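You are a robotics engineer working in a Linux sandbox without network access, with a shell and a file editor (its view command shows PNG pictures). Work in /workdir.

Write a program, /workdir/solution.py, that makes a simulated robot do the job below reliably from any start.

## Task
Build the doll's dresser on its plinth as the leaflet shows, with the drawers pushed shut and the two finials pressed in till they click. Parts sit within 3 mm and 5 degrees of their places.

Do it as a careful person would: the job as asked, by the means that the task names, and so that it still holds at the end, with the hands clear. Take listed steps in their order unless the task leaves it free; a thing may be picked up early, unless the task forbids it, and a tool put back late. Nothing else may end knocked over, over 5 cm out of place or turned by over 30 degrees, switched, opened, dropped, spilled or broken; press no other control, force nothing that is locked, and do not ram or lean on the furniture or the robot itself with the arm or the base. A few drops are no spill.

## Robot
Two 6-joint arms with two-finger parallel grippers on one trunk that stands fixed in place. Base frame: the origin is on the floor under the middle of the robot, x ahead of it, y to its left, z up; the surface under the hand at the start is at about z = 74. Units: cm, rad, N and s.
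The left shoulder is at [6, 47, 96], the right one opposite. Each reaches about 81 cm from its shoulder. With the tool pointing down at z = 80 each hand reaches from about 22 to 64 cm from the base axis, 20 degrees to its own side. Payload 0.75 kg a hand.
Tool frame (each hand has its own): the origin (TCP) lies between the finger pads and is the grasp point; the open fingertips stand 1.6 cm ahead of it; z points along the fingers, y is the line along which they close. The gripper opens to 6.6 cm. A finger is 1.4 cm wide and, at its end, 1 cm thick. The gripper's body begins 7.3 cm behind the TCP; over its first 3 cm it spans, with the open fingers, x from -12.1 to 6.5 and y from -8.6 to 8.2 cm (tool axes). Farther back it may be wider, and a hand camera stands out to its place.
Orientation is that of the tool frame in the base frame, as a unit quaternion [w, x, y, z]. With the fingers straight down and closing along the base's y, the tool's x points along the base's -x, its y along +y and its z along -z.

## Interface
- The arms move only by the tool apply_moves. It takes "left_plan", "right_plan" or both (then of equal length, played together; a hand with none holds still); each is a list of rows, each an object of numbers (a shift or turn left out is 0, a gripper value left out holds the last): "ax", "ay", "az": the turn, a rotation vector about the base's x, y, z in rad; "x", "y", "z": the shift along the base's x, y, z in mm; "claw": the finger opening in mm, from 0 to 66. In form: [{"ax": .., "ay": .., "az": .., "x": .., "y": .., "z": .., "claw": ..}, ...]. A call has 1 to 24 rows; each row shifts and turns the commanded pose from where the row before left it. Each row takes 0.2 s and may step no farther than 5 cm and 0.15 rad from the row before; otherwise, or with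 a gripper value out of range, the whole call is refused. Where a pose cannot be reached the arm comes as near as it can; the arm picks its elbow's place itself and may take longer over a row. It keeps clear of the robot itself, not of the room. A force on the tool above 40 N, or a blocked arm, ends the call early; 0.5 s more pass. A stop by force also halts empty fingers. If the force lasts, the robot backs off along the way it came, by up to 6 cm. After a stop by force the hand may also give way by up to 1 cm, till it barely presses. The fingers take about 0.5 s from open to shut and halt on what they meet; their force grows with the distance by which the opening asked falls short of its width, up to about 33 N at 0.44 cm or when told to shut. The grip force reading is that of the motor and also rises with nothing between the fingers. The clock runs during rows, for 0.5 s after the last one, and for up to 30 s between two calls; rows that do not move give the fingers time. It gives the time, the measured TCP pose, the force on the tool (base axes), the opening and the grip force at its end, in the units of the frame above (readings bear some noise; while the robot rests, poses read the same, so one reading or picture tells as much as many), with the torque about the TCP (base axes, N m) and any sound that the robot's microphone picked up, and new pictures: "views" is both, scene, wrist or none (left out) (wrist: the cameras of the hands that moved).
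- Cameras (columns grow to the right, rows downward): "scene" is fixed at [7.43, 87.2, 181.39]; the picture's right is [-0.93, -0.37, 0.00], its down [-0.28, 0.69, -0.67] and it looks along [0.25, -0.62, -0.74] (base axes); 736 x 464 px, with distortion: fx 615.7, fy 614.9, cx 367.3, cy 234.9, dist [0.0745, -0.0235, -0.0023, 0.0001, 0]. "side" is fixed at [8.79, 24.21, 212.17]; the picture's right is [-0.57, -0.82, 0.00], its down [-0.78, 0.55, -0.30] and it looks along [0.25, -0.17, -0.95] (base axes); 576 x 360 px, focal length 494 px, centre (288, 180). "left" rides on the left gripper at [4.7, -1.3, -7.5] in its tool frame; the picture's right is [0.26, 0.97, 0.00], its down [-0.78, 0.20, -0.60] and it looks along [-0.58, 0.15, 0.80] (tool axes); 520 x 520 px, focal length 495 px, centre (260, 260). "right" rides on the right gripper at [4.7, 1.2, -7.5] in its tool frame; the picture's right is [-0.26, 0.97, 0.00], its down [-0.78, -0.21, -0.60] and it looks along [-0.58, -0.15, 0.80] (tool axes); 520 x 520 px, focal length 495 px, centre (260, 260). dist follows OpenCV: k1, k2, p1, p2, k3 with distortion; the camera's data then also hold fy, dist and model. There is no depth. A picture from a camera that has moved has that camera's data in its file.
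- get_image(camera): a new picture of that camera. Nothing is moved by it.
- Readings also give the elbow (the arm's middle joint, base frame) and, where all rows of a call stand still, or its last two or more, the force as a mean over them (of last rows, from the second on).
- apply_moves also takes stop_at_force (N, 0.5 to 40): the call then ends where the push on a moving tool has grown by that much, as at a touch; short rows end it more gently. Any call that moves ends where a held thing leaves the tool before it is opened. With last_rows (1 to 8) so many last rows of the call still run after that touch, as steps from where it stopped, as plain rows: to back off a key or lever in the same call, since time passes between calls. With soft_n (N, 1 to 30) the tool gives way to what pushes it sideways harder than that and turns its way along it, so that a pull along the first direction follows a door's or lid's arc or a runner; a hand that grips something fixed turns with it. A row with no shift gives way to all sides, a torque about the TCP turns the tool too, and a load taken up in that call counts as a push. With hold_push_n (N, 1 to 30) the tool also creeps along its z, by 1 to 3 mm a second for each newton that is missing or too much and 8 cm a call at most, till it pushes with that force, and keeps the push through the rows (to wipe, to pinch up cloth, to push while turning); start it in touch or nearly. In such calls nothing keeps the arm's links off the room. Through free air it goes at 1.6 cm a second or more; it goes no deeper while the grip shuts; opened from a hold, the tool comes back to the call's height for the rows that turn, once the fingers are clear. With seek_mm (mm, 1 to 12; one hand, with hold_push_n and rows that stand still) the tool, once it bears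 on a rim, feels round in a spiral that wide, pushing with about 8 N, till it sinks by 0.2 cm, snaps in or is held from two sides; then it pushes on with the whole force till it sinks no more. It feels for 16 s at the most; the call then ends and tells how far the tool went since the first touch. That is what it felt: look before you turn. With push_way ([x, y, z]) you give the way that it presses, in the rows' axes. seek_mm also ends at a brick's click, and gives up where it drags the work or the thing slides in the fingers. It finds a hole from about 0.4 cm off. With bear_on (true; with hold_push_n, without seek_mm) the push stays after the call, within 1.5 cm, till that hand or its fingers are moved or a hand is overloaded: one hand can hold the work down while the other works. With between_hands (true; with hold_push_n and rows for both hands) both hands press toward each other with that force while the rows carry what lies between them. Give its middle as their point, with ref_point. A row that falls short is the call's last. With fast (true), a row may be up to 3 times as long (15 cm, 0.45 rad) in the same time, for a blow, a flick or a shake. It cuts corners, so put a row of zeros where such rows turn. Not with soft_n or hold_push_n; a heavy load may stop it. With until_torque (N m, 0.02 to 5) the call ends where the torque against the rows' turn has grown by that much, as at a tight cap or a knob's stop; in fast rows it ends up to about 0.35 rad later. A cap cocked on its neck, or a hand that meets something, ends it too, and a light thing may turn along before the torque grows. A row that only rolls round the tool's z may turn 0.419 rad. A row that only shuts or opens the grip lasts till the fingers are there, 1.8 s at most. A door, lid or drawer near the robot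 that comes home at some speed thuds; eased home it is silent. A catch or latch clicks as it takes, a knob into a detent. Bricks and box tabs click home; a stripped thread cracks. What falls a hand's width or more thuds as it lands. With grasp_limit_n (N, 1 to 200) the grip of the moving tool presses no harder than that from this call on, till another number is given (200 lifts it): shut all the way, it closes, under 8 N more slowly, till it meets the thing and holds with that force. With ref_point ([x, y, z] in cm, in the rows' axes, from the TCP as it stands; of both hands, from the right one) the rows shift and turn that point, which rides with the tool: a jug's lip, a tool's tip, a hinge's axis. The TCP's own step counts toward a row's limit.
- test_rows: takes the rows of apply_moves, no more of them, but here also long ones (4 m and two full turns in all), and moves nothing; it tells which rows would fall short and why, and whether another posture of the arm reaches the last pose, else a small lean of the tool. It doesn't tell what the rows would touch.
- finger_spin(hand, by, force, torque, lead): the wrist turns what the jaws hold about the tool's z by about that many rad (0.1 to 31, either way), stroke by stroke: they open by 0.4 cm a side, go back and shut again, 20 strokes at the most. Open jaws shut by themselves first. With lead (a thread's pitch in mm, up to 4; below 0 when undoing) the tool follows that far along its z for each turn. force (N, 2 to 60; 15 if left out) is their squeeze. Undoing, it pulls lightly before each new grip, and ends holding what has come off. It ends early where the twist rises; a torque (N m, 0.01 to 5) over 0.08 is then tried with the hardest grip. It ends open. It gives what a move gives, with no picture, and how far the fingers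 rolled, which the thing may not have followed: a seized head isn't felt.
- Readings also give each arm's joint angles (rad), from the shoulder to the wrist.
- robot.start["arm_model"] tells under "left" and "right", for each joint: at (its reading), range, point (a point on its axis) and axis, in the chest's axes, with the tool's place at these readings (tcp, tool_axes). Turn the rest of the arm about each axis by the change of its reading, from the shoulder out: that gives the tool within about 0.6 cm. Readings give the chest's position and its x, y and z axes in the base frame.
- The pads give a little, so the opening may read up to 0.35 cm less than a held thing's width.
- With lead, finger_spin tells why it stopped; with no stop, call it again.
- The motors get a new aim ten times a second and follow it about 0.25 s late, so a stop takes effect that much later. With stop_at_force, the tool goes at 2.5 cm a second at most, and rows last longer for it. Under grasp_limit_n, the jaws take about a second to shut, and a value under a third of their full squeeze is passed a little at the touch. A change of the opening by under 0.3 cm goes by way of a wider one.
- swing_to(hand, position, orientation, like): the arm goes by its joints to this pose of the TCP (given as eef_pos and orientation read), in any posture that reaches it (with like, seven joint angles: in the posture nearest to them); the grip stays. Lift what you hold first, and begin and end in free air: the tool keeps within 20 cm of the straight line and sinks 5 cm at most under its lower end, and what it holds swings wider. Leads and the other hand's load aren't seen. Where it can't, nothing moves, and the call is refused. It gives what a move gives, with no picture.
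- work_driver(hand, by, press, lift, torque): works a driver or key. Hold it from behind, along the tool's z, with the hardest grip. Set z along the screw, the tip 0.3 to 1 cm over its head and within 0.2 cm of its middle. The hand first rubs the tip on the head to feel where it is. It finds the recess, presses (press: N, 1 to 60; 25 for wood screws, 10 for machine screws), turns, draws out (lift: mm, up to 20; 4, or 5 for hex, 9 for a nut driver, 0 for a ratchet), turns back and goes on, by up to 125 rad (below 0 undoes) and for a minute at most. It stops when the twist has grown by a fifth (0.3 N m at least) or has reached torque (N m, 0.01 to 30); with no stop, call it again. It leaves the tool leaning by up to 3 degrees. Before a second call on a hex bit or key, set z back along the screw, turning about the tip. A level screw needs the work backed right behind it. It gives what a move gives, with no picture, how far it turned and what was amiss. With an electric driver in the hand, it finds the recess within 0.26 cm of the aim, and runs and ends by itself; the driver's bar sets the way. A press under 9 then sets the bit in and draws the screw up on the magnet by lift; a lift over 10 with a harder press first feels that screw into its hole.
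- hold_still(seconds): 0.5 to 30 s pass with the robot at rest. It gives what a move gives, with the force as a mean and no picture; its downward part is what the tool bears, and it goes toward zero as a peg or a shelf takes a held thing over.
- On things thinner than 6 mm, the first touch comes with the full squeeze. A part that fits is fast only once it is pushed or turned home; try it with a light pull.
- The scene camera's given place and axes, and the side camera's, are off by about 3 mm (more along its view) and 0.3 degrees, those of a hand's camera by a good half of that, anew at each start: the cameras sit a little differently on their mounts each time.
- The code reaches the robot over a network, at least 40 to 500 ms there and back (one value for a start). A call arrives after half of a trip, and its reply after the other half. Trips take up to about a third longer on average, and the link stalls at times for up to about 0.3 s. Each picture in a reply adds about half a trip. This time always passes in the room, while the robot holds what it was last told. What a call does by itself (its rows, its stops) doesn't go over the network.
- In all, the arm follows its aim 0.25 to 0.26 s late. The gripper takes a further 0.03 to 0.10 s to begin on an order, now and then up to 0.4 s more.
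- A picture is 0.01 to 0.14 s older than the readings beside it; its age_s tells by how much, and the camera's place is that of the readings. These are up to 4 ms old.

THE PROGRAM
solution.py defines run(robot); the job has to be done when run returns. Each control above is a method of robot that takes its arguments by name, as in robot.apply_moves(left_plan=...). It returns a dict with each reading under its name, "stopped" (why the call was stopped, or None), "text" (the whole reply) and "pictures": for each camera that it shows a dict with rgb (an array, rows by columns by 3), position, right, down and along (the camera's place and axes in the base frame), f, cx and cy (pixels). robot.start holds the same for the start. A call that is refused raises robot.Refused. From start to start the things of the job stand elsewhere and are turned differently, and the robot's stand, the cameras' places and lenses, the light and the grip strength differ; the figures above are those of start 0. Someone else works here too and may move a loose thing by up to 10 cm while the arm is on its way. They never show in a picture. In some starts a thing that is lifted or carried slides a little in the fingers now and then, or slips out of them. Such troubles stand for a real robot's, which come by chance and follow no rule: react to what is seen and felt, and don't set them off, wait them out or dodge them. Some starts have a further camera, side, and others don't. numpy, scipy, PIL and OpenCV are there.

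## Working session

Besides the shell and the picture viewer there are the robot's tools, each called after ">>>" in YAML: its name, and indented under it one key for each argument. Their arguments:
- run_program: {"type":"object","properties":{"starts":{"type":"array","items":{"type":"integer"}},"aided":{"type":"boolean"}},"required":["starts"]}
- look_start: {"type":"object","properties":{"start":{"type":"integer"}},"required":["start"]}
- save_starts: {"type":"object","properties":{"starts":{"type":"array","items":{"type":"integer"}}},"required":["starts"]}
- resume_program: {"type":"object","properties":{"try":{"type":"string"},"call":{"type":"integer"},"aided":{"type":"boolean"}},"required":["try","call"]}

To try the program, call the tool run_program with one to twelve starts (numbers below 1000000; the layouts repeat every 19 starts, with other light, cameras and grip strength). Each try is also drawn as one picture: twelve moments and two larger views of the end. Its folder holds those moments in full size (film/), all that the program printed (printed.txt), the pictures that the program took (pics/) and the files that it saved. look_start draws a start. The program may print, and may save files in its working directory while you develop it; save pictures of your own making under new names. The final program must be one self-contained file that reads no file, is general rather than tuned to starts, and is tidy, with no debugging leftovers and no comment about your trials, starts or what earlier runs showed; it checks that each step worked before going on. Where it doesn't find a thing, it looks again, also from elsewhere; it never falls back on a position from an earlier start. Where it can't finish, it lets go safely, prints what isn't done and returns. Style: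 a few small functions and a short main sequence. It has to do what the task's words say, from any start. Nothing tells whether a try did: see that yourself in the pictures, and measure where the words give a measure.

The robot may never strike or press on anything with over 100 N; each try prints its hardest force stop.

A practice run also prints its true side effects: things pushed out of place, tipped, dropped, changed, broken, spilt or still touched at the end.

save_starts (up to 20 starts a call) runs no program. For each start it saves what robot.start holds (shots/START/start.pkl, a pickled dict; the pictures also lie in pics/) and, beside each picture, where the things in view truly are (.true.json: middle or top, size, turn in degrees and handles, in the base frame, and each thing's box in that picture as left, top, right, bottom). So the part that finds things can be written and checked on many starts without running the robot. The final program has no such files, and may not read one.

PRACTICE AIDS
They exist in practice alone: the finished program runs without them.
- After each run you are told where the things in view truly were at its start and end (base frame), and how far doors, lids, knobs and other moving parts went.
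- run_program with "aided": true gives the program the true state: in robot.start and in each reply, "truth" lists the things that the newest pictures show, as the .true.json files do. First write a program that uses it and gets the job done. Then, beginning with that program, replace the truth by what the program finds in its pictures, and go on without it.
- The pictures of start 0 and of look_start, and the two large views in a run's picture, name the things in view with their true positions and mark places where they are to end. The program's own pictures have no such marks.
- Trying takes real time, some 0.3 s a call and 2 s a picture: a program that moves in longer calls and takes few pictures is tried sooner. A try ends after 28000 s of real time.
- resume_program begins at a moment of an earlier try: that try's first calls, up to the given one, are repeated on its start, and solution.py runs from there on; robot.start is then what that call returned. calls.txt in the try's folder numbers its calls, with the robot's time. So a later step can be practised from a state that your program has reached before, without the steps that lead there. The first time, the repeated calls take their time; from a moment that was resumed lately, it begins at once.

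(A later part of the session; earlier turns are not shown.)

```bash
cd /workdir && cat src/g_room.py src/h_plan.py
```

```text
# ---------------------------------------------------------------- keeping clear

BODY_BALLS = np.array([*[(-.4, y, -8.6, 2.9) for y in (-6, -3, 0, 3, 6)], (-9, 0, -11.3, 4), (-5, 0, -11.5, 2.6),
                       (-1, 0, -12, 3.8), (0, 0, -16, 3.8), (0, 0, -20, 4)])
FINGER_BALLS = np.array([(0, .45, 1, .85), (0, .45, -.3, .9), (.1, 1.3, -2.2, 1.9), (-.4, 1.6, -5.3, 2.8)])
FINGER_POINTS = np.vstack([skin((-.65, .65, 0, .9, -.5, 1.6), .55), skin((-1.15, 1.35, .25, 2.3, -2.7, -1.1), .7),
                           skin((-2.7, 1.6, .25, 2.9, -4.3, -3.4), .9)])


def on_both_fingers(rows, opening):
    """Points or balls of one finger, for both fingers at each opening."""
    half = np.asarray(opening, float)[..., None, None] / 2 * np.eye(rows.shape[1])[1]
    return np.concatenate([rows + half, (rows + half) * (1, -1, 1, 1)[:rows.shape[1]]], -2)


def hand_balls(arm, T, opening, fingers=FINGER_BALLS):
    """The middles and radii of balls that cover the hand at each tool pose."""
    body = np.vstack([BODY_BALLS, (5.3, 1.4 * arm.sign, -8.2, 1.5)])
    balls = np.concatenate([np.broadcast_to(body, (len(T), *body.shape)),
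                            on_both_fingers(fingers, np.broadcast_to(opening, len(T)))], 1)
    return place(T, balls[..., :3]), balls[0, :, 3]


def link_balls(places):
    shoulder, elbow, wrist = places[:, 1], places[:, 2], places[:, 4]
    balls = [shoulder + k * (elbow - shoulder) for k in (.35, .55, .8, 1)] + [elbow + k * (wrist - elbow) for k in np.arange(1, 7) / 7]
    return np.stack(balls, 1), np.array([6] * 4 + [4.5] * 6)


def arm_balls(arm, q, opening, load=None, **fingers):
    _, places, T = arm.chain(np.reshape(q, (-1, 6)))
    pieces = [hand_balls(arm, T, opening, **fingers), link_balls(places)]
    if load:
        points = skin(np.ravel([load.shape.low, load.shape.high], "F"), 2.5)
        pieces.append((place(T @ load.pose, points), np.zeros(len(points))))
    return np.concatenate([middles for middles, _ in pieces], 1), np.concatenate([radii for _, radii in pieces])


def ball_gaps(first, second):
    """The gap between each set of balls of the first and each of the second."""
    (a, a_radii), (b, b_radii) = first, second
    flat_a, flat_b = np.float32(a.reshape(-1, 3)), np.float32(b.reshape(-1, 3))
    squares = np.square(flat_a).sum(1)[:, None] + np.square(flat_b).sum(1) - 2 * flat_a @ flat_b.T
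    distances = np.sqrt(np.maximum(squares, 0)).reshape(*a.shape[:2], *b.shape[:2])
    return ((distances - np.float32(b_radii)).min(3) - a_radii[:, None]).min(1)


def room(points, radii, things, far=3):
    """For each set of balls, the gap to the nearest of the things' boxes."""
    radii, flat = np.broadcast_to(radii, points.shape[:2]).ravel(), np.float32(points.reshape(-1, 3))
    gaps, axes = np.full(len(flat), float(far)), flat.T.copy()
    for thing in things:
        corners, near = place(thing.where, thing.shape.starts), np.arange(len(flat))
        for axis in (2, 1, 0):
            near = near[abs(axes[axis, near] - (corners[:, axis].max() + corners[:, axis].min()) / 2)
                        < np.ptp(corners[:, axis]) / 2 + far + radii[near]]
        local = place(inv(thing.where), flat[near]).T.copy()
        for box in thing.shape.boxes if len(near) else ():
            out = abs(local - box.mean(1)[:, None]) - np.diff(box) / 2
            distance = np.sqrt(np.square(np.maximum(out, 0)).sum(0)) + np.minimum(out.max(0), 0)
            gaps[near] = np.minimum(gaps[near], distance - radii[near])
    return gaps.reshape(points.shape[:2]).min(1)


FINE_FINGERS = np.vstack([np.c_[FINGER_POINTS, np.zeros(len(FINGER_POINTS))], FINGER_BALLS[-1:]])


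def room_for_arm(arm, q, opening, things):
    """The gap between the arm and the things, or the arm's own links, at each posture."""
    if not len(q):
        return np.zeros(0)
    points, radii = arm_balls(arm, q, opening, fingers=FINE_FINGERS)
    hand, links = points[:, :len(BODY_BALLS) + 1], points[:, -10:-3]
    own = norm(hand[:, :, None] - links[:, None], axis=3) - radii[:hand.shape[1], None] - radii[-10:-3]
    return np.minimum(room(points, radii, things), own.min((1, 2)) + 1)


def strain(q):
    """What a posture costs for being near the joints' limits."""
    margin = np.minimum(q - JOINT_RANGE[0], JOINT_RANGE[1] - q)
    return np.where(margin > 0, 8 * np.square(np.maximum(.35 - margin, 0)), np.inf).sum(-1)


def tightness(gap, least, enough):
    return np.where(gap < least, np.inf, 2 * np.square(np.maximum(1 - gap / enough, 0)))


def way_through(cell, arm, goal, opening):
    """Joint waypoints from where the arm is to goal that keep clear of everything, or None."""
    load, other, opening = cell.load(arm), arm.other, min(arm.opening, OPEN if opening is None else opening)
    things = cell.obstacles() + [part for part in cell.parts if part.holder is other]
    in_the_way = arm_balls(other, other.angles, other.opening)

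    def gaps(q):
        found = np.minimum(room_for_arm(arm, q, opening, things), ball_gaps(arm_balls(arm, q, opening, load), in_the_way)[:, 0] - 1.4)
        return np.minimum(found, room(place(arm.tool(q) @ load.pose, load.shape.points), 0, things)) if load else found

    if not ball_gaps(arm_balls(arm, goal, opening, load), in_the_way).item() > .7:
        return None
    ends = np.array([arm.angles, goal])
    end_gaps, end_places = np.minimum(gaps(ends), 2), arm.tool(ends)[:, :3, 3]

    def clear(q):
        from_ends = norm(arm.tool(q)[:, None, :3, 3] - end_places, axis=2)
        return gaps(q) > np.minimum((end_gaps - .25 + .2 * from_ends).min(1), 2)

    def sweep(a, b):
        return abs(a - b) @ (55, 55, 40, 15, 20, 8)

    lifts = [shift(-back, 0, up) for back in (0, 4, 10) for up in (0, 3, 7, 13, 20)][1:]
    lifts += [turn(Z, way) @ shift(out, 0, up) @ turn(Z, -way) for way in range(0, 360, 60) for out, up in ((2, 4), (4, 10))]
    near = [arm.solve(np.array([lift @ T for lift in lifts] + [T @ shift(z=-k) for k in (3, 7)])) for T in arm.tool(ends)]
    raised = [np.r_[q[0], lean, bend, q[3:]] for q in ends for lean in (.3, -.1, -.5) for bend in (1.2, 1.6)]
    anywhere = ends[0] + dice.random((80, 1)) * (ends[1] - ends[0]) + dice.normal((0, -.25, .1, 0, 0, 0), .25, (80, 6))
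    nodes = np.vstack(near + [raised, anywhere])
    nodes = nodes[np.isfinite(strain(nodes))]
    nodes = np.vstack([ends, nodes[clear(nodes)]])
    lengths, failures, checked = sweep(nodes[:, None], nodes) + 6, np.zeros(len(nodes)), set()
    for _ in range(250):
        before = dijkstra(lengths + (lengths > 0) * failures ** 2, indices=1, return_predecessors=True)[1]
        if before[0] < 0:
            break
        route = [0]
        while route[-1] != 1:
            route.append(before[route[-1]])
        for a, b in set(zip(route, route[1:])) - checked:
            if not clear(np.linspace(nodes[a], nodes[b], int(lengths[a, b] / 1.3))).all():
                lengths[a, b] = lengths[b, a] = 0
                failures[[a, b]] += 1
                break
            checked.add((a, b))
        else:
            return nodes[route]


def travel(cell, arm, goal, opening=None):
    """Takes an arm through free air to the joint angles goal."""
    waypoints = way_through(cell, arm, goal, opening)
    if waypoints is None:
        raise Mishap(f"no free way for the {arm.name} arm")
    pace, path = (2.2, .09) if cell.load(arm) else (3.5, .12), []
    for a, b in zip(waypoints, waypoints[1:]):
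        poses = arm.tool(np.linspace(a, b, 9))
        length = sum(abs(step_to(A, B)) for A, B in zip(poses, poses[1:]))
        count = int(1.4 * max(norm(length[:3]) / pace[0], norm(length[3:]) / pace[1], abs(b - a).max() / .2)) + 2
        path += [a + share * (b - a) for share in eased(count)] + [b]
    arm.follow(path, opening=opening)


RESTING = np.array([.3, -.35, 1.9, 0, 1.5, .3])


def go_to_work(cell, arm, poses, opening=None):
    """Takes an arm to the first of the poses in which it will work; an idle other arm makes room first."""
    other, postures = arm.other, arm.solve(np.array(poses))
    if not np.isfinite(postures).all():
        raise Mishap(f"that is out of the {arm.name} arm's reach")
    gap = ball_gaps(arm_balls(arm, postures, OPEN, cell.load(arm)), arm_balls(other, other.angles, OPEN)).min()
    if not cell.load(other) and (gap < 4.5 or way_through(cell, arm, postures[0], opening) is None):
        travel(cell, other, RESTING)
    travel(cell, arm, postures[0], opening)


def viewpoint(cell, arm, target, from_side, distances, beside=None):
    """Joint angles from which the arm's camera sees target past the balls beside, preferably from from_side."""
    choices = np.array(list(itertools.product(range(0, 360, 15), range(10, 90, 12), range(0, 360, 45), distances)))
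    bearing, rise, roll, distance = choices.T
    cameras = shift(*target) @ turn(Z, bearing) @ turn(Y, 90 + rise) @ turn(Z, roll) @ pose(-distance[:, None] * Z)
    q = arm.solve(cameras @ inv(arm.camera.pose))
    cost = strain(q) + distance / 8 + 2 * norm(cameras[:, :3, 2] + unit(from_side), axis=1) + .3 * abs(np.nan_to_num(q) - arm.angles).sum(1)
    best = np.argsort(cost)[:400]
    best = best[np.isfinite(cost[best])]
    cost = cost[best] + tightness(room_for_arm(arm, q[best], OPEN, cell.obstacles()), 2, 3)
    if beside and len(best):
        cost += tightness(ball_gaps(arm_balls(arm, q[best], OPEN), beside).min(1), 3.8, 8)
        marks = target + 2.5 * np.vstack([0 * Z, np.eye(3), -np.eye(3), 2 * Y, -2 * Y])
        rays = marks[:, None] + np.linspace(.05, .9, 12)[:, None] * (cameras[best, None, None, :3, 3] - marks[:, None])
        blocked = ball_gaps((rays.reshape(-1, 12, 3), np.zeros(12)), (beside[0][:1], beside[1])) < 0
        cost += 4 * blocked.reshape(len(best), -1).mean(1)
    if not np.isfinite(cost).any():
        raise Mishap(f"no view for the {arm.name} camera")
    return q[best[cost.argmin()]]


# ---------------------------------------------------------------- choosing grips

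def pinch(axis, width, xs, ys, zs, cost=0):
    """Places at which a part may be pinched along an axis, its width there, and what such a grip costs."""
    return [(axis, width, spot, cost) for spot in itertools.product(xs, ys, zs)]


def both(*values):
    return sorted({sign * value for value in values for sign in (1, -1)})


PINCHES = {
    "cupboard side": pinch(Y, .6, (-1.2, 0, 1.2), [0], both(1.2, 2.3)) + pinch(X, 4.5, [0], [0], both(1.5), 2),
    "rack side": pinch(Y, .6, both(0, .3), [0], (-2.5, .15, 2.7)) + pinch(X, 2.4, [0], [0], (-2.5, .15, 2.8), 2),
    "drawer shelf": pinch(X, 4.5, [0], both(1.5, 1.8, 2.1, 4.4, 4.8), [0]) + pinch(X, 4.5, [0], both(3.1), [.45], 1.5),
    "worktop": pinch(X, 5.8, [0], both(0, 1.5, 4.7, 6), [0]) + pinch(X, 5.8, [0], both(0, 3, 4.5), [.3], .5),
    "cornice": pinch(X, 3.7, [0], both(0, 1.5, 4.7, 6), [0]) + pinch(X, 3.7, [0], both(0, 1.5, 3, 4.5, 6), [.3], .5),
    "plate shelf": pinch(X, 2.4, [0], both(0, 1.5, 4.8), [0]) + pinch(Z, .6, [-.9], both(0, 1.5, 3), [0], .3)
    + pinch(Z, .6, [-.5], both(0, 1.5, 3), [0]),
    "back panel": pinch(X, .5, [0], both(0, 3.8), both(6.8)) + pinch(X, .5, [0], both(3.8), both(3)),
    **dict.fromkeys(DRAWERS, pinch(Y, 5.5, (-1.2, -.7, .6), [0], (-.3, .5)) + pinch(X, 4.5, [.65], both(1.9), (-.3, .5), .5)),
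    "finial": pinch(Y, 1.4, [0], [0], [.05]) + pinch(Y, 1.4, [0], [0], [.3], 1) + pinch(Y, 1.4, [0], [0], [.55], 2),
}
PAD = np.array([0, 0, 1.])
BACK_OFF, PUT_DOWN_COST, HANDOVER_COST = 3.5, 3, 3

Grips = collections.namedtuple("Grips", "tool width cost")
Berth = collections.namedtuple("Berth", "pose way length")
Leg = collections.namedtuple("Leg", "arm tool width")
Plan = collections.namedtuple("Plan", "cost part leg then")


def clear_of(width):
    return np.minimum(width + 1, OPEN)


def spins(name):
    """The turns about its own axis that leave a part looking the same."""
    return turn(Z, np.arange(0, 360, 20 if name == "finial" else 360))


def skew(name, tool):
    """The turn that would lay the fingers flat on a part, for poses of the tool in the part's frame."""
    return np.cross(tool[..., :3, 1], np.round(tool[..., :3, 1])) * (name != "finial")


@functools.cache
def grips_for(name, askew):
    """The tool's poses in the part's frame at which the fingers can pinch it, squarely or also askew."""
    found, leans = [], [(np.eye(3), 0)]
    if askew and name == "back panel":
        leans += [(rotation(axis, angle), 3) for axis in (Y, Z) for angle in (-.13, .13)]
    elif askew:
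        leans += [(rotation(Z, angle), 2 + 10 * abs(angle)) for angle in both(.12, .24, .3, .35)]
    for axis, width, spot, cost in PINCHES[name]:
        for side, angle, (lean, more) in itertools.product((1, -1), np.radians(range(0, 360, 6)), leans):
            along = rotation(axis, angle) @ np.roll(axis, 1)
            T = pose(spot, lean @ np.c_[np.cross(side * axis, along), side * axis, along]) @ shift(*-PAD)
            found.append((T, width, cost + more + .06 * norm(spot)))
    tool, width, cost = map(np.array, zip(*found))
    in_tool = place(inv(tool), SHAPES[name].points)
    depth = np.where(abs(in_tool[..., 0]) < 2, -in_tool[..., 2], 0).max(1).clip(0)
    return Grips(tool[depth < 4.5], width[depth < 4.5], (cost + .1 * depth)[depth < 4.5])


def grips_and_start(cell, part, berth, askew):
    """The grips on a part, and what each costs each arm to begin with; a held part has its present grip alone."""
    grips, turns = grips_for(part.name, askew), spins(part.name)
    grips = grips._replace(cost=grips.cost + cell.setbacks * dice.random(len(grips.cost)))
    if part.holder:
        grips = Grips(*[np.concatenate([column, [now]]) for column, now in zip(grips, (inv(part.pose), part.width, 0))])
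    present = np.tile(np.arange(len(grips.tool)) == len(grips.tool) - 1, len(turns))
    grips = Grips((turns[:, None] @ grips.tool).reshape(-1, 4, 4), *np.tile(grips[1:], len(turns)))
    if part.holder:
        return grips, {arm: np.where(present & (arm is part.holder), 0, np.inf) for arm in cell.arms}
    return grips, {arm: berth_costs(arm, part.name, berth, grips, cell.obstacles(but=part)) for arm in cell.arms}


def however_spun(part, costs):
    count = len(spins(part.name))
    return {arm: np.tile(cost.reshape(count, -1).min(0), count) for arm, cost in costs.items()}


def berth_costs(arm, name, berth, grips, things=None, among=True, opening=OPEN):
    """What each grip costs for taking a part from a berth or bringing it there; without things, by reach alone."""
    cost, tried = np.full(len(grips.tool), np.inf), np.flatnonzero(np.broadcast_to(among, len(grips.tool)))
    tried = tried[np.isfinite(strain(arm.solve(berth.pose @ grips.tool[tried])))]
    at, width = berth.pose @ grips.tool[tried], grips.width[tried]
    visits = [(at @ shift(z=-BACK_OFF), np.maximum(opening, clear_of(width))), (at @ shift(z=-1.5), clear_of(width)), (at, clear_of(width))]
    visits += [(shift(*-berth.way * berth.length * share) @ at, width) for share in (.3, .6, 1)]
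    q = arm.solve(np.array([T for T, _ in visits]))
    looking_up = np.maximum((at @ arm.camera.pose)[:, 2, 2] + .4, 0)
    cost[tried] = strain(q).max(0) + looking_up + np.where(np.ptp(np.nan_to_num(q), axis=0).max(1) < 1.5, 0, np.inf)
    for k in (2, 0, 5, 1, 3, 4) if things else ():
        left = np.isfinite(cost[tried])
        gaps = room_for_arm(arm, q[k, left], visits[k][1][left], things + [Thing(name, berth.pose)] * (k < 3))
        cost[tried[left]] += tightness(gaps, -.2, .6) / 2 + 2 * (gaps < .03)
    return cost


def free_berths(cell, part, liking):
    """Places on the mat where the part could be laid down, at the three spots with most room and liking."""
    spots = np.array([(x, y, 1) for x in range(-17, 6) for y in range(-30, 31)], float)
    things, berths = cell.obstacles(but=part), []
    holders = SHAPES["mat"].boxes[1:]
    space = norm(np.maximum(abs(spots[:, None] - holders.mean(2)) - np.ptp(holders, axis=2) / 2, 0), axis=2).min(1)
    merit = np.minimum(space, room(spots[:, None], 0, things[2:], 7)) + liking(spots)
    for _ in range(3):
        spot = spots[merit.argmax()]
        merit[norm(spots - spot, axis=1) < 6] = -np.inf
        for T in resting_poses(part.shape, 30):
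            T = shift(*spot[:2]) @ T
            points = np.maximum(place(T, part.shape.points), (-np.inf, -np.inf, .6))[None]
            if on_mat(points, -.5) and room(points, 0, things[:2]) > .5 and room(points, 0, things[2:]) > 1.4:
                berths.append(Berth(T, -Z, 3.5))
    return berths


def handover_costs(giver, taker, grips, given, taken):
    """What it costs for the two hands to hold the part at once, for each pair of grips."""
    balls = [hand_balls(arm, grips.tool[which], clear_of(grips.width[which])) for arm, which in ((giver, given), (taker, taken))]
    facing = grips.tool[given, :3, 2] @ grips.tool[taken, :3, 2].T
    return HANDOVER_COST + tightness(ball_gaps(*balls), 1.2, 3.5) + np.where(facing < .5, abs(facing + .2), np.inf)


def one_more_leg(cell, part, grips, to_go, so_far, berths):
    """The cost to the goal of each arm and grip, if the part is regripped once more, and how that is done."""
    costs = {arm: np.full(len(grips.tool), np.inf) for arm in cell.arms}
    how = {arm: np.full(len(grips.tool), None) for arm in cell.arms}

    def offer(arm, cost, ways):
        for index in np.flatnonzero(cost + grips.cost < costs[arm]):
            costs[arm][index], how[arm][index] = cost[index] + grips.cost[index], ways(index)

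    for giver in cell.arms:
        taker, given = giver.other, np.flatnonzero(np.isfinite(so_far[giver]))
        taken = np.argsort(to_go[taker])[:min(400, np.isfinite(to_go[taker]).sum())]
        if len(given) and len(taken) and part.name != "finial":
            pairs = np.full((len(grips.tool), len(taken)), np.inf)
            for some in np.array_split(given, len(given) // 100 + 1):
                pairs[some] = handover_costs(giver, taker, grips, some, taken) + to_go[taker][taken]
            best = taken[pairs.argmin(1)]
            offer(giver, pairs.min(1), lambda index: Leg(taker, grips.tool[best[index]], grips.width[best[index]]))

    def by_way_of(berth, things):
        downward = (berth.pose @ grips.tool)[:, 2, 2] < -.3
        onward = min((berth_costs(arm, part.name, berth, grips, things, downward & np.isfinite(to_go[arm])) + to_go[arm]).min()
                     for arm in cell.arms)
        return {arm: PUT_DOWN_COST + onward + berth_costs(
            arm, part.name, berth, grips, things, downward & np.isfinite(so_far[arm] + onward)) for arm in cell.arms}

    hopes = [min((cost + so_far[arm]).min() for arm, cost in by_way_of(berth, None).items()) for berth in berths]
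    for k in np.argsort(hopes)[:min(12, np.isfinite(hopes).sum())]:
        for arm, cost in by_way_of(berths[k], cell.obstacles(but=part)).items():
            offer(arm, cost, lambda index: berths[k])
    return costs, how


def way_up(part):
    return Berth(part.where, -Z, max(2.2, 3.5 - place(part.where, part.shape.starts)[:, 2].min()))


def way_out(part, step):
    """The berth in which a part lies: it comes out of the dresser as it went in, and else upward."""
    offset = part.where[:3, 3] - step.goal[:3, 3]
    if norm(np.cross(offset, step.way)) < .8 and -offset @ step.way < step.gates[0]:
        return Berth(part.where, step.way, step.gates[0] + 1 + offset @ step.way)
    return way_up(part)


def plan(cell, part, step, askew=False):
    """The cheapest way of a part to its goal: the grip to begin with, and what to do with it:
    a Leg to hand it over to, a Berth to lay it in, or None to fit it in."""
    grips, so_far = grips_and_start(cell, part, way_out(part, step), askew)
    goal = Berth(shift(*-step.way * step.short) @ step.goal, step.way, step.gates[0] + 1.2 - step.short)
    off_line = norm(np.cross(place(grips.tool, PAD[None])[:, 0], step.way), axis=1)
    on_edges = (norm(skew(part.name, grips.tool), axis=1) > .06) & (grips.width > 2)
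    unsteady = grips.cost + .2 * off_line + 8 * on_edges
    to_go = {arm: unsteady + berth_costs(arm, part.name, goal, grips, cell.obstacles(but=part), opening=0)
             + 2 * strain(arm.solve(shift(*-goal.way * goal.length) @ goal.pose @ grips.tool)) for arm in cell.arms}
    how, options = {arm: np.full(len(grips.tool), None) for arm in cell.arms}, []
    for legs in (1, 2, 3):
        for arm, cost in (to_go if part.holder else however_spun(part, to_go)).items():
            k = (so_far[arm] + cost).argmin()
            options.append(Plan(so_far[arm][k] + cost[k], part, Leg(arm, grips.tool[k], grips.width[k]), how[arm][k]))
        best = min(options, key=lambda option: option.cost)
        if best.cost < 3.5 * legs + 1 or legs == 3:
            return best
        if legs == 1:
            later = however_spun(part, to_go)
            berths = free_berths(cell, part, lambda at: -.15 * np.max([norm(at - arm.base[:3, 3], axis=1) for arm in cell.arms], 0))
        else:
            anyhow = {arm: np.zeros(len(grips.tool)) for arm in cell.arms}
            later = however_spun(part, one_more_leg(cell, part, grips, later, anyhow, berths)[0])
        to_go, how = one_more_leg(cell, part, grips, later, so_far, berths)


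def plan_aside(cell, part):
    """The cheapest way to be rid of a part: laid down, upright if it can be, away from here and from the
    dresser's front, or else let go as it hangs from the fingers, just over the mat."""
    grips, so_far = grips_and_start(cell, part, way_up(part), False)
    berths = free_berths(cell, part, lambda at: np.minimum(abs(at[:, 1]), norm(at - part.where[:3, 3], axis=1)).clip(0, 16) / 2)
    choices = [(4 * (berth.pose[2, 2] < .9), berth) for berth in berths]
    for berth in berths[::3] if part.holder else ():
        axes = (turn(Z, dice.uniform(0, 360)) @ turn(Y, 180) @ part.pose)[:3, :3]
        choices.append((20, berth._replace(pose=pose((*berth.pose[:2, 3], .6 - (part.shape.starts @ axes[2]).min()), axes))))
    options = [Plan(np.inf, part, None, None)]
    for (more, berth), arm in itertools.product(choices, cell.arms):
        cost = more + so_far[arm] + grips.cost + berth_costs(
            arm, part.name, berth, grips, cell.obstacles(but=part), np.isfinite(so_far[arm]))
        options.append(Plan(cost.min(), part, Leg(arm, grips.tool[cost.argmin()], grips.width[cost.argmin()]), berth))
    return min(options, key=lambda option: option.cost)


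def in_the_way(cell, parts, step):
    """A loose thing on the mat without which one of these parts could be brought to its goal."""
    known = cell.parts
    lying = [thing for thing in known if thing.doubt is ON_MAT and thing not in parts]
    for thing in sorted(lying, key=lambda thing: norm(thing.where[:2, 3] - (-8, 0))):
        cell.parts = [part for part in known if part is not thing]
        cost = min(plan(cell, part, step).cost for part in parts)
        cell.parts = known
        if np.isfinite(cost):
            return thing
```

```bash
cd /workdir && cat src/i_skills.py
```

```text
# ---------------------------------------------------------------- looking for parts

LOOKOUTS = [(-7, 22), (-7, -24), (-9, 3), (-7, -8), (4, 20), (4, -20), (-18, 26), (-18, -26), (-18, 0), (6, 0),
            (-4, 38), (-4, -38)]
FROM_ABOVE, FROM_ASIDE = np.array([-.5, -.3, 1]), np.array([-1, -.4, .5])


def check(cell, *arms):
    """Looks; a part that has gone from its place on the mat is sought in the same pictures."""
    cell.look(*arms)
    cell.seek([part for part in cell.parts if part.missed and part.doubt is ON_MAT])


def look_down_on(cell, x, y):
    """Looks at a place of the mat with the nearer of the free hands."""
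    arm = min(cell.arms, key=lambda arm: abs(arm.base[1, 3] - y) + 100 * bool(cell.load(arm)))
    posture = viewpoint(cell, arm, np.array([x, y, 0.]), FROM_ABOVE * (1, arm.sign, 1), (34, 40))
    go_to_work(cell, arm, [arm.tool(posture)], OPEN)
    check(cell, arm)
    if not arm.calibrated:
        cell.calibrate(*cell.views)
    cell.search(*cell.views)


def survey(cell):
    """Looks over the mat, place by place, till all parts are known and both cameras are calibrated."""
    for x, y in LOOKOUTS:
        if cell.lost or not all(arm.calibrated for arm in cell.arms):
            look_down_on(cell, x, y)


def go_watched(cell, arm, poses, point, opening=None):
    """Takes an arm to the first of its working poses, and the other hand's camera to where it sees a point."""
    watcher, postures = arm.other, arm.solve(np.array(poses))
    if not np.isfinite(postures).all():
        raise Mishap(f"that is out of the {arm.name} arm's reach")

    def watch():
        side, beside = FROM_ASIDE * (1, watcher.sign, 1), arm_balls(arm, [*postures[::-1], arm.angles], OPEN, cell.load(arm))
        travel(cell, watcher, viewpoint(cell, watcher, point, side, (20, 24, 29, 35), beside), OPEN)

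    try:
        watch()
        travel(cell, arm, postures[0], opening)
    except Mishap:
        travel(cell, watcher, RESTING)
        travel(cell, arm, postures[0], opening)
        with contextlib.suppress(Mishap):
            watch()


def refind(cell, part, guesses):
    """Tries other poses for a part whose edges fit the last pictures poorly; tells whether it is seen then."""
    if not part.clearly_seen:
        rivals = [Thing(part.name, T, 4 * part.doubt, part.holder) for T in [part.pose, *guesses]]
        for best in cell.fitting(cell.views, rivals, but=part)[:1]:
            if best.fits_better_than(part):
                part.pose, part.edges_found, part.edges_in_view = best.pose, best.edges_found, best.edges_in_view
    return part.seen


def check_hold(cell, part, *arms):
    """Finds how a part sits in the fingers, by these arms' cameras or both; tells how far it has slid."""
    if part.holder.opening < EMPTY:
        raise Mishap(f"the {part.name} has slipped out of the fingers")
    check(cell, *arms or cell.arms)
    slides = [shift(x, 0, z) for x, z in ((.6, 0), (-.6, 0), (0, .6), (0, 1.2), (.6, .8), (-.6, .8))]
    swings = [turn(Y, side * angle) for angle in (5, 10, 16, 23, 31, 40, 50, 62, 75, 90) for side in (1, -1)]
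    askew = part.home[:3, :3] @ skew(part.name, inv(part.home))
    squarings = [moved(np.eye(4), np.r_[0, 0, 0, -share * askew]) for share in (.5, 1) if part.doubt is ASKEW]
    guesses = [shift(*PAD) @ slip @ shift(*-PAD) @ part.home for slip in squarings + slides + swings]
    if not refind(cell, part, guesses) and part.edges_in_view > 1.5 * part.enough_edges:
        raise Mishap(f"the {part.name} is not to be seen in the {part.holder.name} hand")
    slip, part.home = norm(part.from_home() * (1, 1, 1, 4, 4, 4)), part.pose
    return slip


def view_dresser(cell):
    """Looks at the dresser from its front with each free hand."""
    free = [arm for arm in cell.arms if not cell.load(arm)]
    middle = Z * max(part.goal[2, 3] for part in cell.parts if part.goal is not None) / 2
    for arm in free:
        other, side = arm.other, FROM_ASIDE * (1, 1.5 * arm.sign, 1)
        beside = arm_balls(other, other.angles, OPEN, cell.load(other))
        travel(cell, arm, viewpoint(cell, arm, middle, side, (27, 31, 35), beside), OPEN)
    check(cell, *free)


# ---------------------------------------------------------------- handling

def take(cell, part, leg, then=()):
    """Closes a hand on a part, where it lies or where the other hand holds it."""
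    arm, planned, name = leg.arm, part.where, part.name

    def tool(before):
        return part.where @ leg.tool @ shift(z=-before)

    go_to_work(cell, arm, [tool(BACK_OFF), tool(0), *then], OPEN)
    for _ in range(3):
        if part.holder:
            check_hold(cell, part)
        else:
            check(cell, arm)
            cell.seek([part] if part in cell.parts and not part.seen else [])
        if part not in cell.parts or part.name != name or norm(step_to(planned, part.where) * (1, 1, 1, 6, 6, 6)) > 2:
            raise Mishap(f"the {name} is not where it was")
        if norm(step_to(arm.where, tool(BACK_OFF))[:3]) < 1:
            break
        arm.go(tool(BACK_OFF))
    arm.run_up(tool(1.5), tool(0)[:3, 2], .17 - .3 * norm(skew(name, leg.tool)), clear_of(leg.width))
    arm.slide(tool(0))
    if norm(step_to(arm.where, tool(0))[:3]) > .45:
        raise Mishap(f"the fingers do not get round the {name}")
    arm.grip(0)
    if not leg.width - .4 < arm.opening < leg.width + .7:
        raise Mishap(f"the fingers closed to {arm.opening} cm on the {name}")


def back_off(arm, width):
    arm.grip(clear_of(width))
    arm.slide(arm.where @ shift(z=-1.2))
    arm.go(arm.where @ shift(z=1.2 - BACK_OFF))


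def hold(part, leg):
    part.expect(inv(leg.tool), ASKEW if norm(skew(part.name, leg.tool)) > .06 else GRIPPED, leg.arm)
    part.width, leg.arm.clicked = leg.width, False


def pick_up(cell, part, leg, berth):
    lift = shift(*-berth.way * berth.length)
    take(cell, part, leg, [lift @ part.where @ leg.tool])
    hold(part, leg)
    leg.arm.slide(lift @ leg.arm.where)
    if part.doubt is ASKEW:
        check_hold(cell, part, leg.arm)


def let_go(part):
    arm = part.holder
    part.expect(part.where, LET_GO)
    part.clicked = arm.clicked
    back_off(arm, part.width)


def meeting(cell, part, leg):
    """The holder's joint angles at which the other hand can best take the part over."""
    giver, count = part.holder, 6000
    tools = np.array([inv(part.pose), leg.tool])
    middle = np.mean([arm.base[:3, 3] for arm in cell.arms], 0)
    at = np.c_[dice.uniform(-17, -8, count), middle[1] + dice.uniform(-8, 8, count), dice.uniform(9, 20, count)]
    poses = pose(at, Rotation.random(count, random_state=dice).as_matrix()) @ shift(*-tools[:, :3, 3].mean(0))
    visits = [(arm, arm.solve(poses @ tool @ shift(z=-back))) for arm, tool in zip((giver, leg.arm), tools) for back in (0, BACK_OFF)]
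    cost = sum(strain(q) + .05 * np.square(np.nan_to_num(q[:, 3])) for _, q in visits) + at[:, 2] / 10
    cost += sum(np.maximum((poses @ tool @ arm.camera.pose)[:, 2, 2] + .4, 0) for arm, tool in zip((giver, leg.arm), tools))
    best = np.argsort(cost)[:min(200, np.isfinite(cost).sum())]
    if len(best):
        gaps = [room_for_arm(arm, q[best], OPEN, cell.obstacles()) for arm, q in visits]
        gaps.append(room(place(poses[best], part.shape.points), 0, cell.obstacles()))
        gaps.append(.8 + ball_gaps(arm_balls(giver, visits[0][1][best], clear_of(part.width)),
                                   arm_balls(leg.arm, visits[2][1][best], clear_of(leg.width))).diagonal())
        cost = cost[best] + tightness(np.min(gaps, 0), 1.8, 3)
        if np.isfinite(cost).any():
            return visits[0][1][best[cost.argmin()]]
    raise Mishap(f"the hands cannot meet with the {part.name}")


def hand_over(cell, part, leg):
    giver, width = part.holder, part.width
    go_to_work(cell, giver, [giver.tool(meeting(cell, part, leg))])
    check_hold(cell, part, giver)
    take(cell, part, leg)
    hold(part, leg)
    back_off(giver, width)


def lay_down(cell, part, berth, look=True):
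    arm = part.holder

    def tool(above):
        return shift(z=above) @ berth.pose @ inv(part.pose)

    go_to_work(cell, arm, [tool(berth.length), tool(0) @ shift(z=-BACK_OFF), tool(0)])
    if look and check_hold(cell, part, arm) > 1:
        raise Mishap(f"the {part.name} has shifted in the fingers")
    with contextlib.suppress(*[Mishap] * (not look)):
        arm.go(tool(.5))
        arm.slide(tool(-.15))
    let_go(part)
    part.expect(pose((*part.pose[:2, 3], berth.pose[2, 3]), berth.pose[:3, :3]), ON_MAT)


# ---------------------------------------------------------------- joining

FINGERTIPS = np.array([(x, y, 1.6) for x in both(.6) for y in both(.85)])
PEEP = 3.5


def mates(cell, step):
    return [part for part in cell.parts if part.name == step.mates and part.goal is not None]


def joints(cell, step):
    """For each mate of a step, the point where the part will first touch it, and how far that lies off its place."""
    for mate in mates(cell, step):
        point = np.clip(place(inv(mate.goal), step.goal[:3, 3] - 10 * step.way), mate.shape.low, mate.shape.high)
        yield place(mate.goal, point), place(mate.pose, point) - place(mate.goal, point)


def mates_offset(cell, step):
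    return np.mean([off for _, off in joints(cell, step)], 0)


def still_to_go(cell, part, step):
    """How far the part is from home along its way, at the joint where it is farthest."""
    return max((point + off - place(part.where @ inv(step.goal), point)) @ step.way for point, off in joints(cell, step))


def short_of_goal(part, step):
    return step_to(part.where, step.goal)[:3] @ step.way


def in_line(cell, part, step):
    """Whether a part lies in its joints, be it not yet home."""
    aside = np.cross(step_to(step.goal, part.where)[:3] - mates_offset(cell, step), step.way)
    askew = np.cross(part.where[:3, 2], Z) if part.name == "finial" else step_to(step.goal, part.where)[3:]
    return norm(aside) < .4 and norm(askew) < .13 and -.35 < still_to_go(cell, part, step) < step.gates[-1] - .2


def found_in_joints(cell, part, step):
    """Seeks a part in the last pictures along the line on which it goes in."""
    return refind(cell, part, [shift(*-step.way * back) @ step.goal for back in (0, .4, .8, 1.3, 1.8)])


def watch_joint(cell, part, step):
    """Looks at a held part and at its mates, which one that is slid in may have tipped back."""
    for mate in mates(cell, step):
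        mate.pose = mate.home
    if check_hold(cell, part) > .7:
        raise Mishap(f"the {part.name} has shifted in the fingers")
    for mate in mates(cell, step) if step.way[0] else ():
        heel = mate.goal @ shift(mate.shape.high[0], 0, mate.shape.low[2] + .9)
        refind(cell, mate, [heel @ turn(Y, angle) @ inv(heel) @ mate.goal for angle in (3, 6, 10, 15)])
    if all(mate.missed for mate in mates(cell, step)):
        raise Mishap(f"the {step.mates} is not in its place")
    return still_to_go(cell, part, step)


def tool_for(part, step, before, aside=0):
    """The tool's pose at which a held part is so far before its goal."""
    return shift(*aside - step.way * before) @ step.goal @ inv(part.pose)


def pass_gate(cell, part, step, gate):
    """Pushes a held part through a gate; where it sticks, it is drawn back and aimed a little otherwise.
    Past the first gate the mates lean sideways as the part leads them, so it follows them that way no longer."""
    arm, first = part.holder, gate == step.gates[0]
    length = .65 if first else min(.65, step.gates[0] - gate - .8)
    for attempt in range(7):
        offset = mates_offset(cell, step) * (1 if first else np.maximum(step.way, Z))
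        aside = offset + step.high * Z + np.cross(dice.normal(0, .025 * min(attempt, 3), 3), step.way)
        arm.run_up(tool_for(part, step, gate + .35, aside), step.way, .07, length=length)
        for depth in (.5, .8):
            arm.slide(tool_for(part, step, gate - depth, aside))
            if arm.clicked or (left := watch_joint(cell, part, step)) < gate - .3:
                return
            if left > gate - .05 or (mates_offset(cell, step) - offset) @ step.way > .3:
                break
        arm.slide(shift(*-step.way * (gate + .6 - short_of_goal(part, step))) @ arm.where)
        watch_joint(cell, part, step)
    raise Mishap(f"the {part.name} does not go in")


def fit_in(cell, part, step):
    """Leads a held part through its gates, while the other hand's camera watches too, and lets go."""
    arm, last = part.holder, tool_for(part, step, step.short)
    mouth = step.goal[:3, 3] + step.way * ((part.shape.starts @ step.way).max() - step.gates[0])
    go_watched(cell, arm, [tool_for(part, step, step.gates[0] + 1.2), last @ shift(z=-BACK_OFF), last], mouth)
    watch_joint(cell, part, step)
    for gate in step.gates:
        if still_to_go(cell, part, step) > gate - .3:
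            pass_gate(cell, part, step, gate)
    rest = still_to_go(cell, part, step) - step.short
    end = tool_for(part, step, short_of_goal(part, step) - rest - .12, step.high / 2 * Z)
    for force in (0, 2, 4, 6) if part.name == "finial" else [0]:
        if rest > .1 and not arm.clicked:
            arm.slide(end, force * step.way)
    let_go(part)


@functools.cache
def pokes():
    """Poses of a shut hand that points more or less along z and has the foremost bit of its tips at the origin."""
    turns = np.array([turn(Z, bearing) @ turn(Y, tilt) @ turn(Z, roll - bearing) for tilt in range(0, 60, 12)
                      for bearing in range(0, 360, 30 if tilt else 360) for roll in range(0, 360, 30)])
    corners = place(turns, FINGERTIPS)
    weights = np.exp(corners[..., 2:] / .3)
    foremost = np.c_[((weights * corners).sum(1) / weights.sum(1))[:, :2], corners[..., 2].max(1)]
    return pose(-foremost) @ turns


def press(cell, part, step, force):
    """Pushes a part home with shut fingers, after a look between them."""
    facing = turn(Y, 90 if step.way[0] else 180) @ pokes()

    def tool(part_at, before):
        return shift(*place(part_at, step.spot) - before * step.way) @ facing

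    options = []
    for arm in cell.arms:
        start, end = arm.solve(tool(part.where, 2.5)), arm.solve(tool(step.goal, .5))
        cost = strain(start) + 3 * strain(end) + .4 * abs(np.nan_to_num(start) - arm.angles).sum(1)
        cost += 5 - 5 * facing[:, :3, 2] @ step.way + 2 * step.way[0] * abs(facing[:, 2, 2])
        fine = np.isfinite(cost)
        cost[fine] += tightness(room_for_arm(arm, start[fine], PEEP, cell.obstacles()), .5, 1.5)
        cost[fine] += tightness(room_for_arm(arm, end[fine], 0, cell.obstacles(but=part) + [Thing(part.name, step.goal)]), .2, .5)
        options.append((cost.min(), arm, cost.argmin()))
    cost, arm, choice = min(options, key=lambda option: option[0])
    if not np.isfinite(cost):
        raise Mishap(f"no fingertip gets at the {part.name}")
    facing, arm.clicked = facing[choice], False
    go_watched(cell, arm, [tool(part.where, 2.5), tool(step.goal, 0)], place(part.where, step.spot), PEEP)
    check(cell, *cell.arms)
    arm.run_up(tool(part.where, .6), step.way, .12, 0)
    arm.slide(tool(shift(*mates_offset(cell, step) * (1 - abs(step.way))) @ step.goal, -.15), force * step.way)
    arm.slide(shift(*-step.way) @ arm.where)
    arm.go(tool(step.goal, 2.5 + short_of_goal(part, step)), PEEP)
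    part.pose, part.clicked = step.goal, part.clicked or arm.clicked
```

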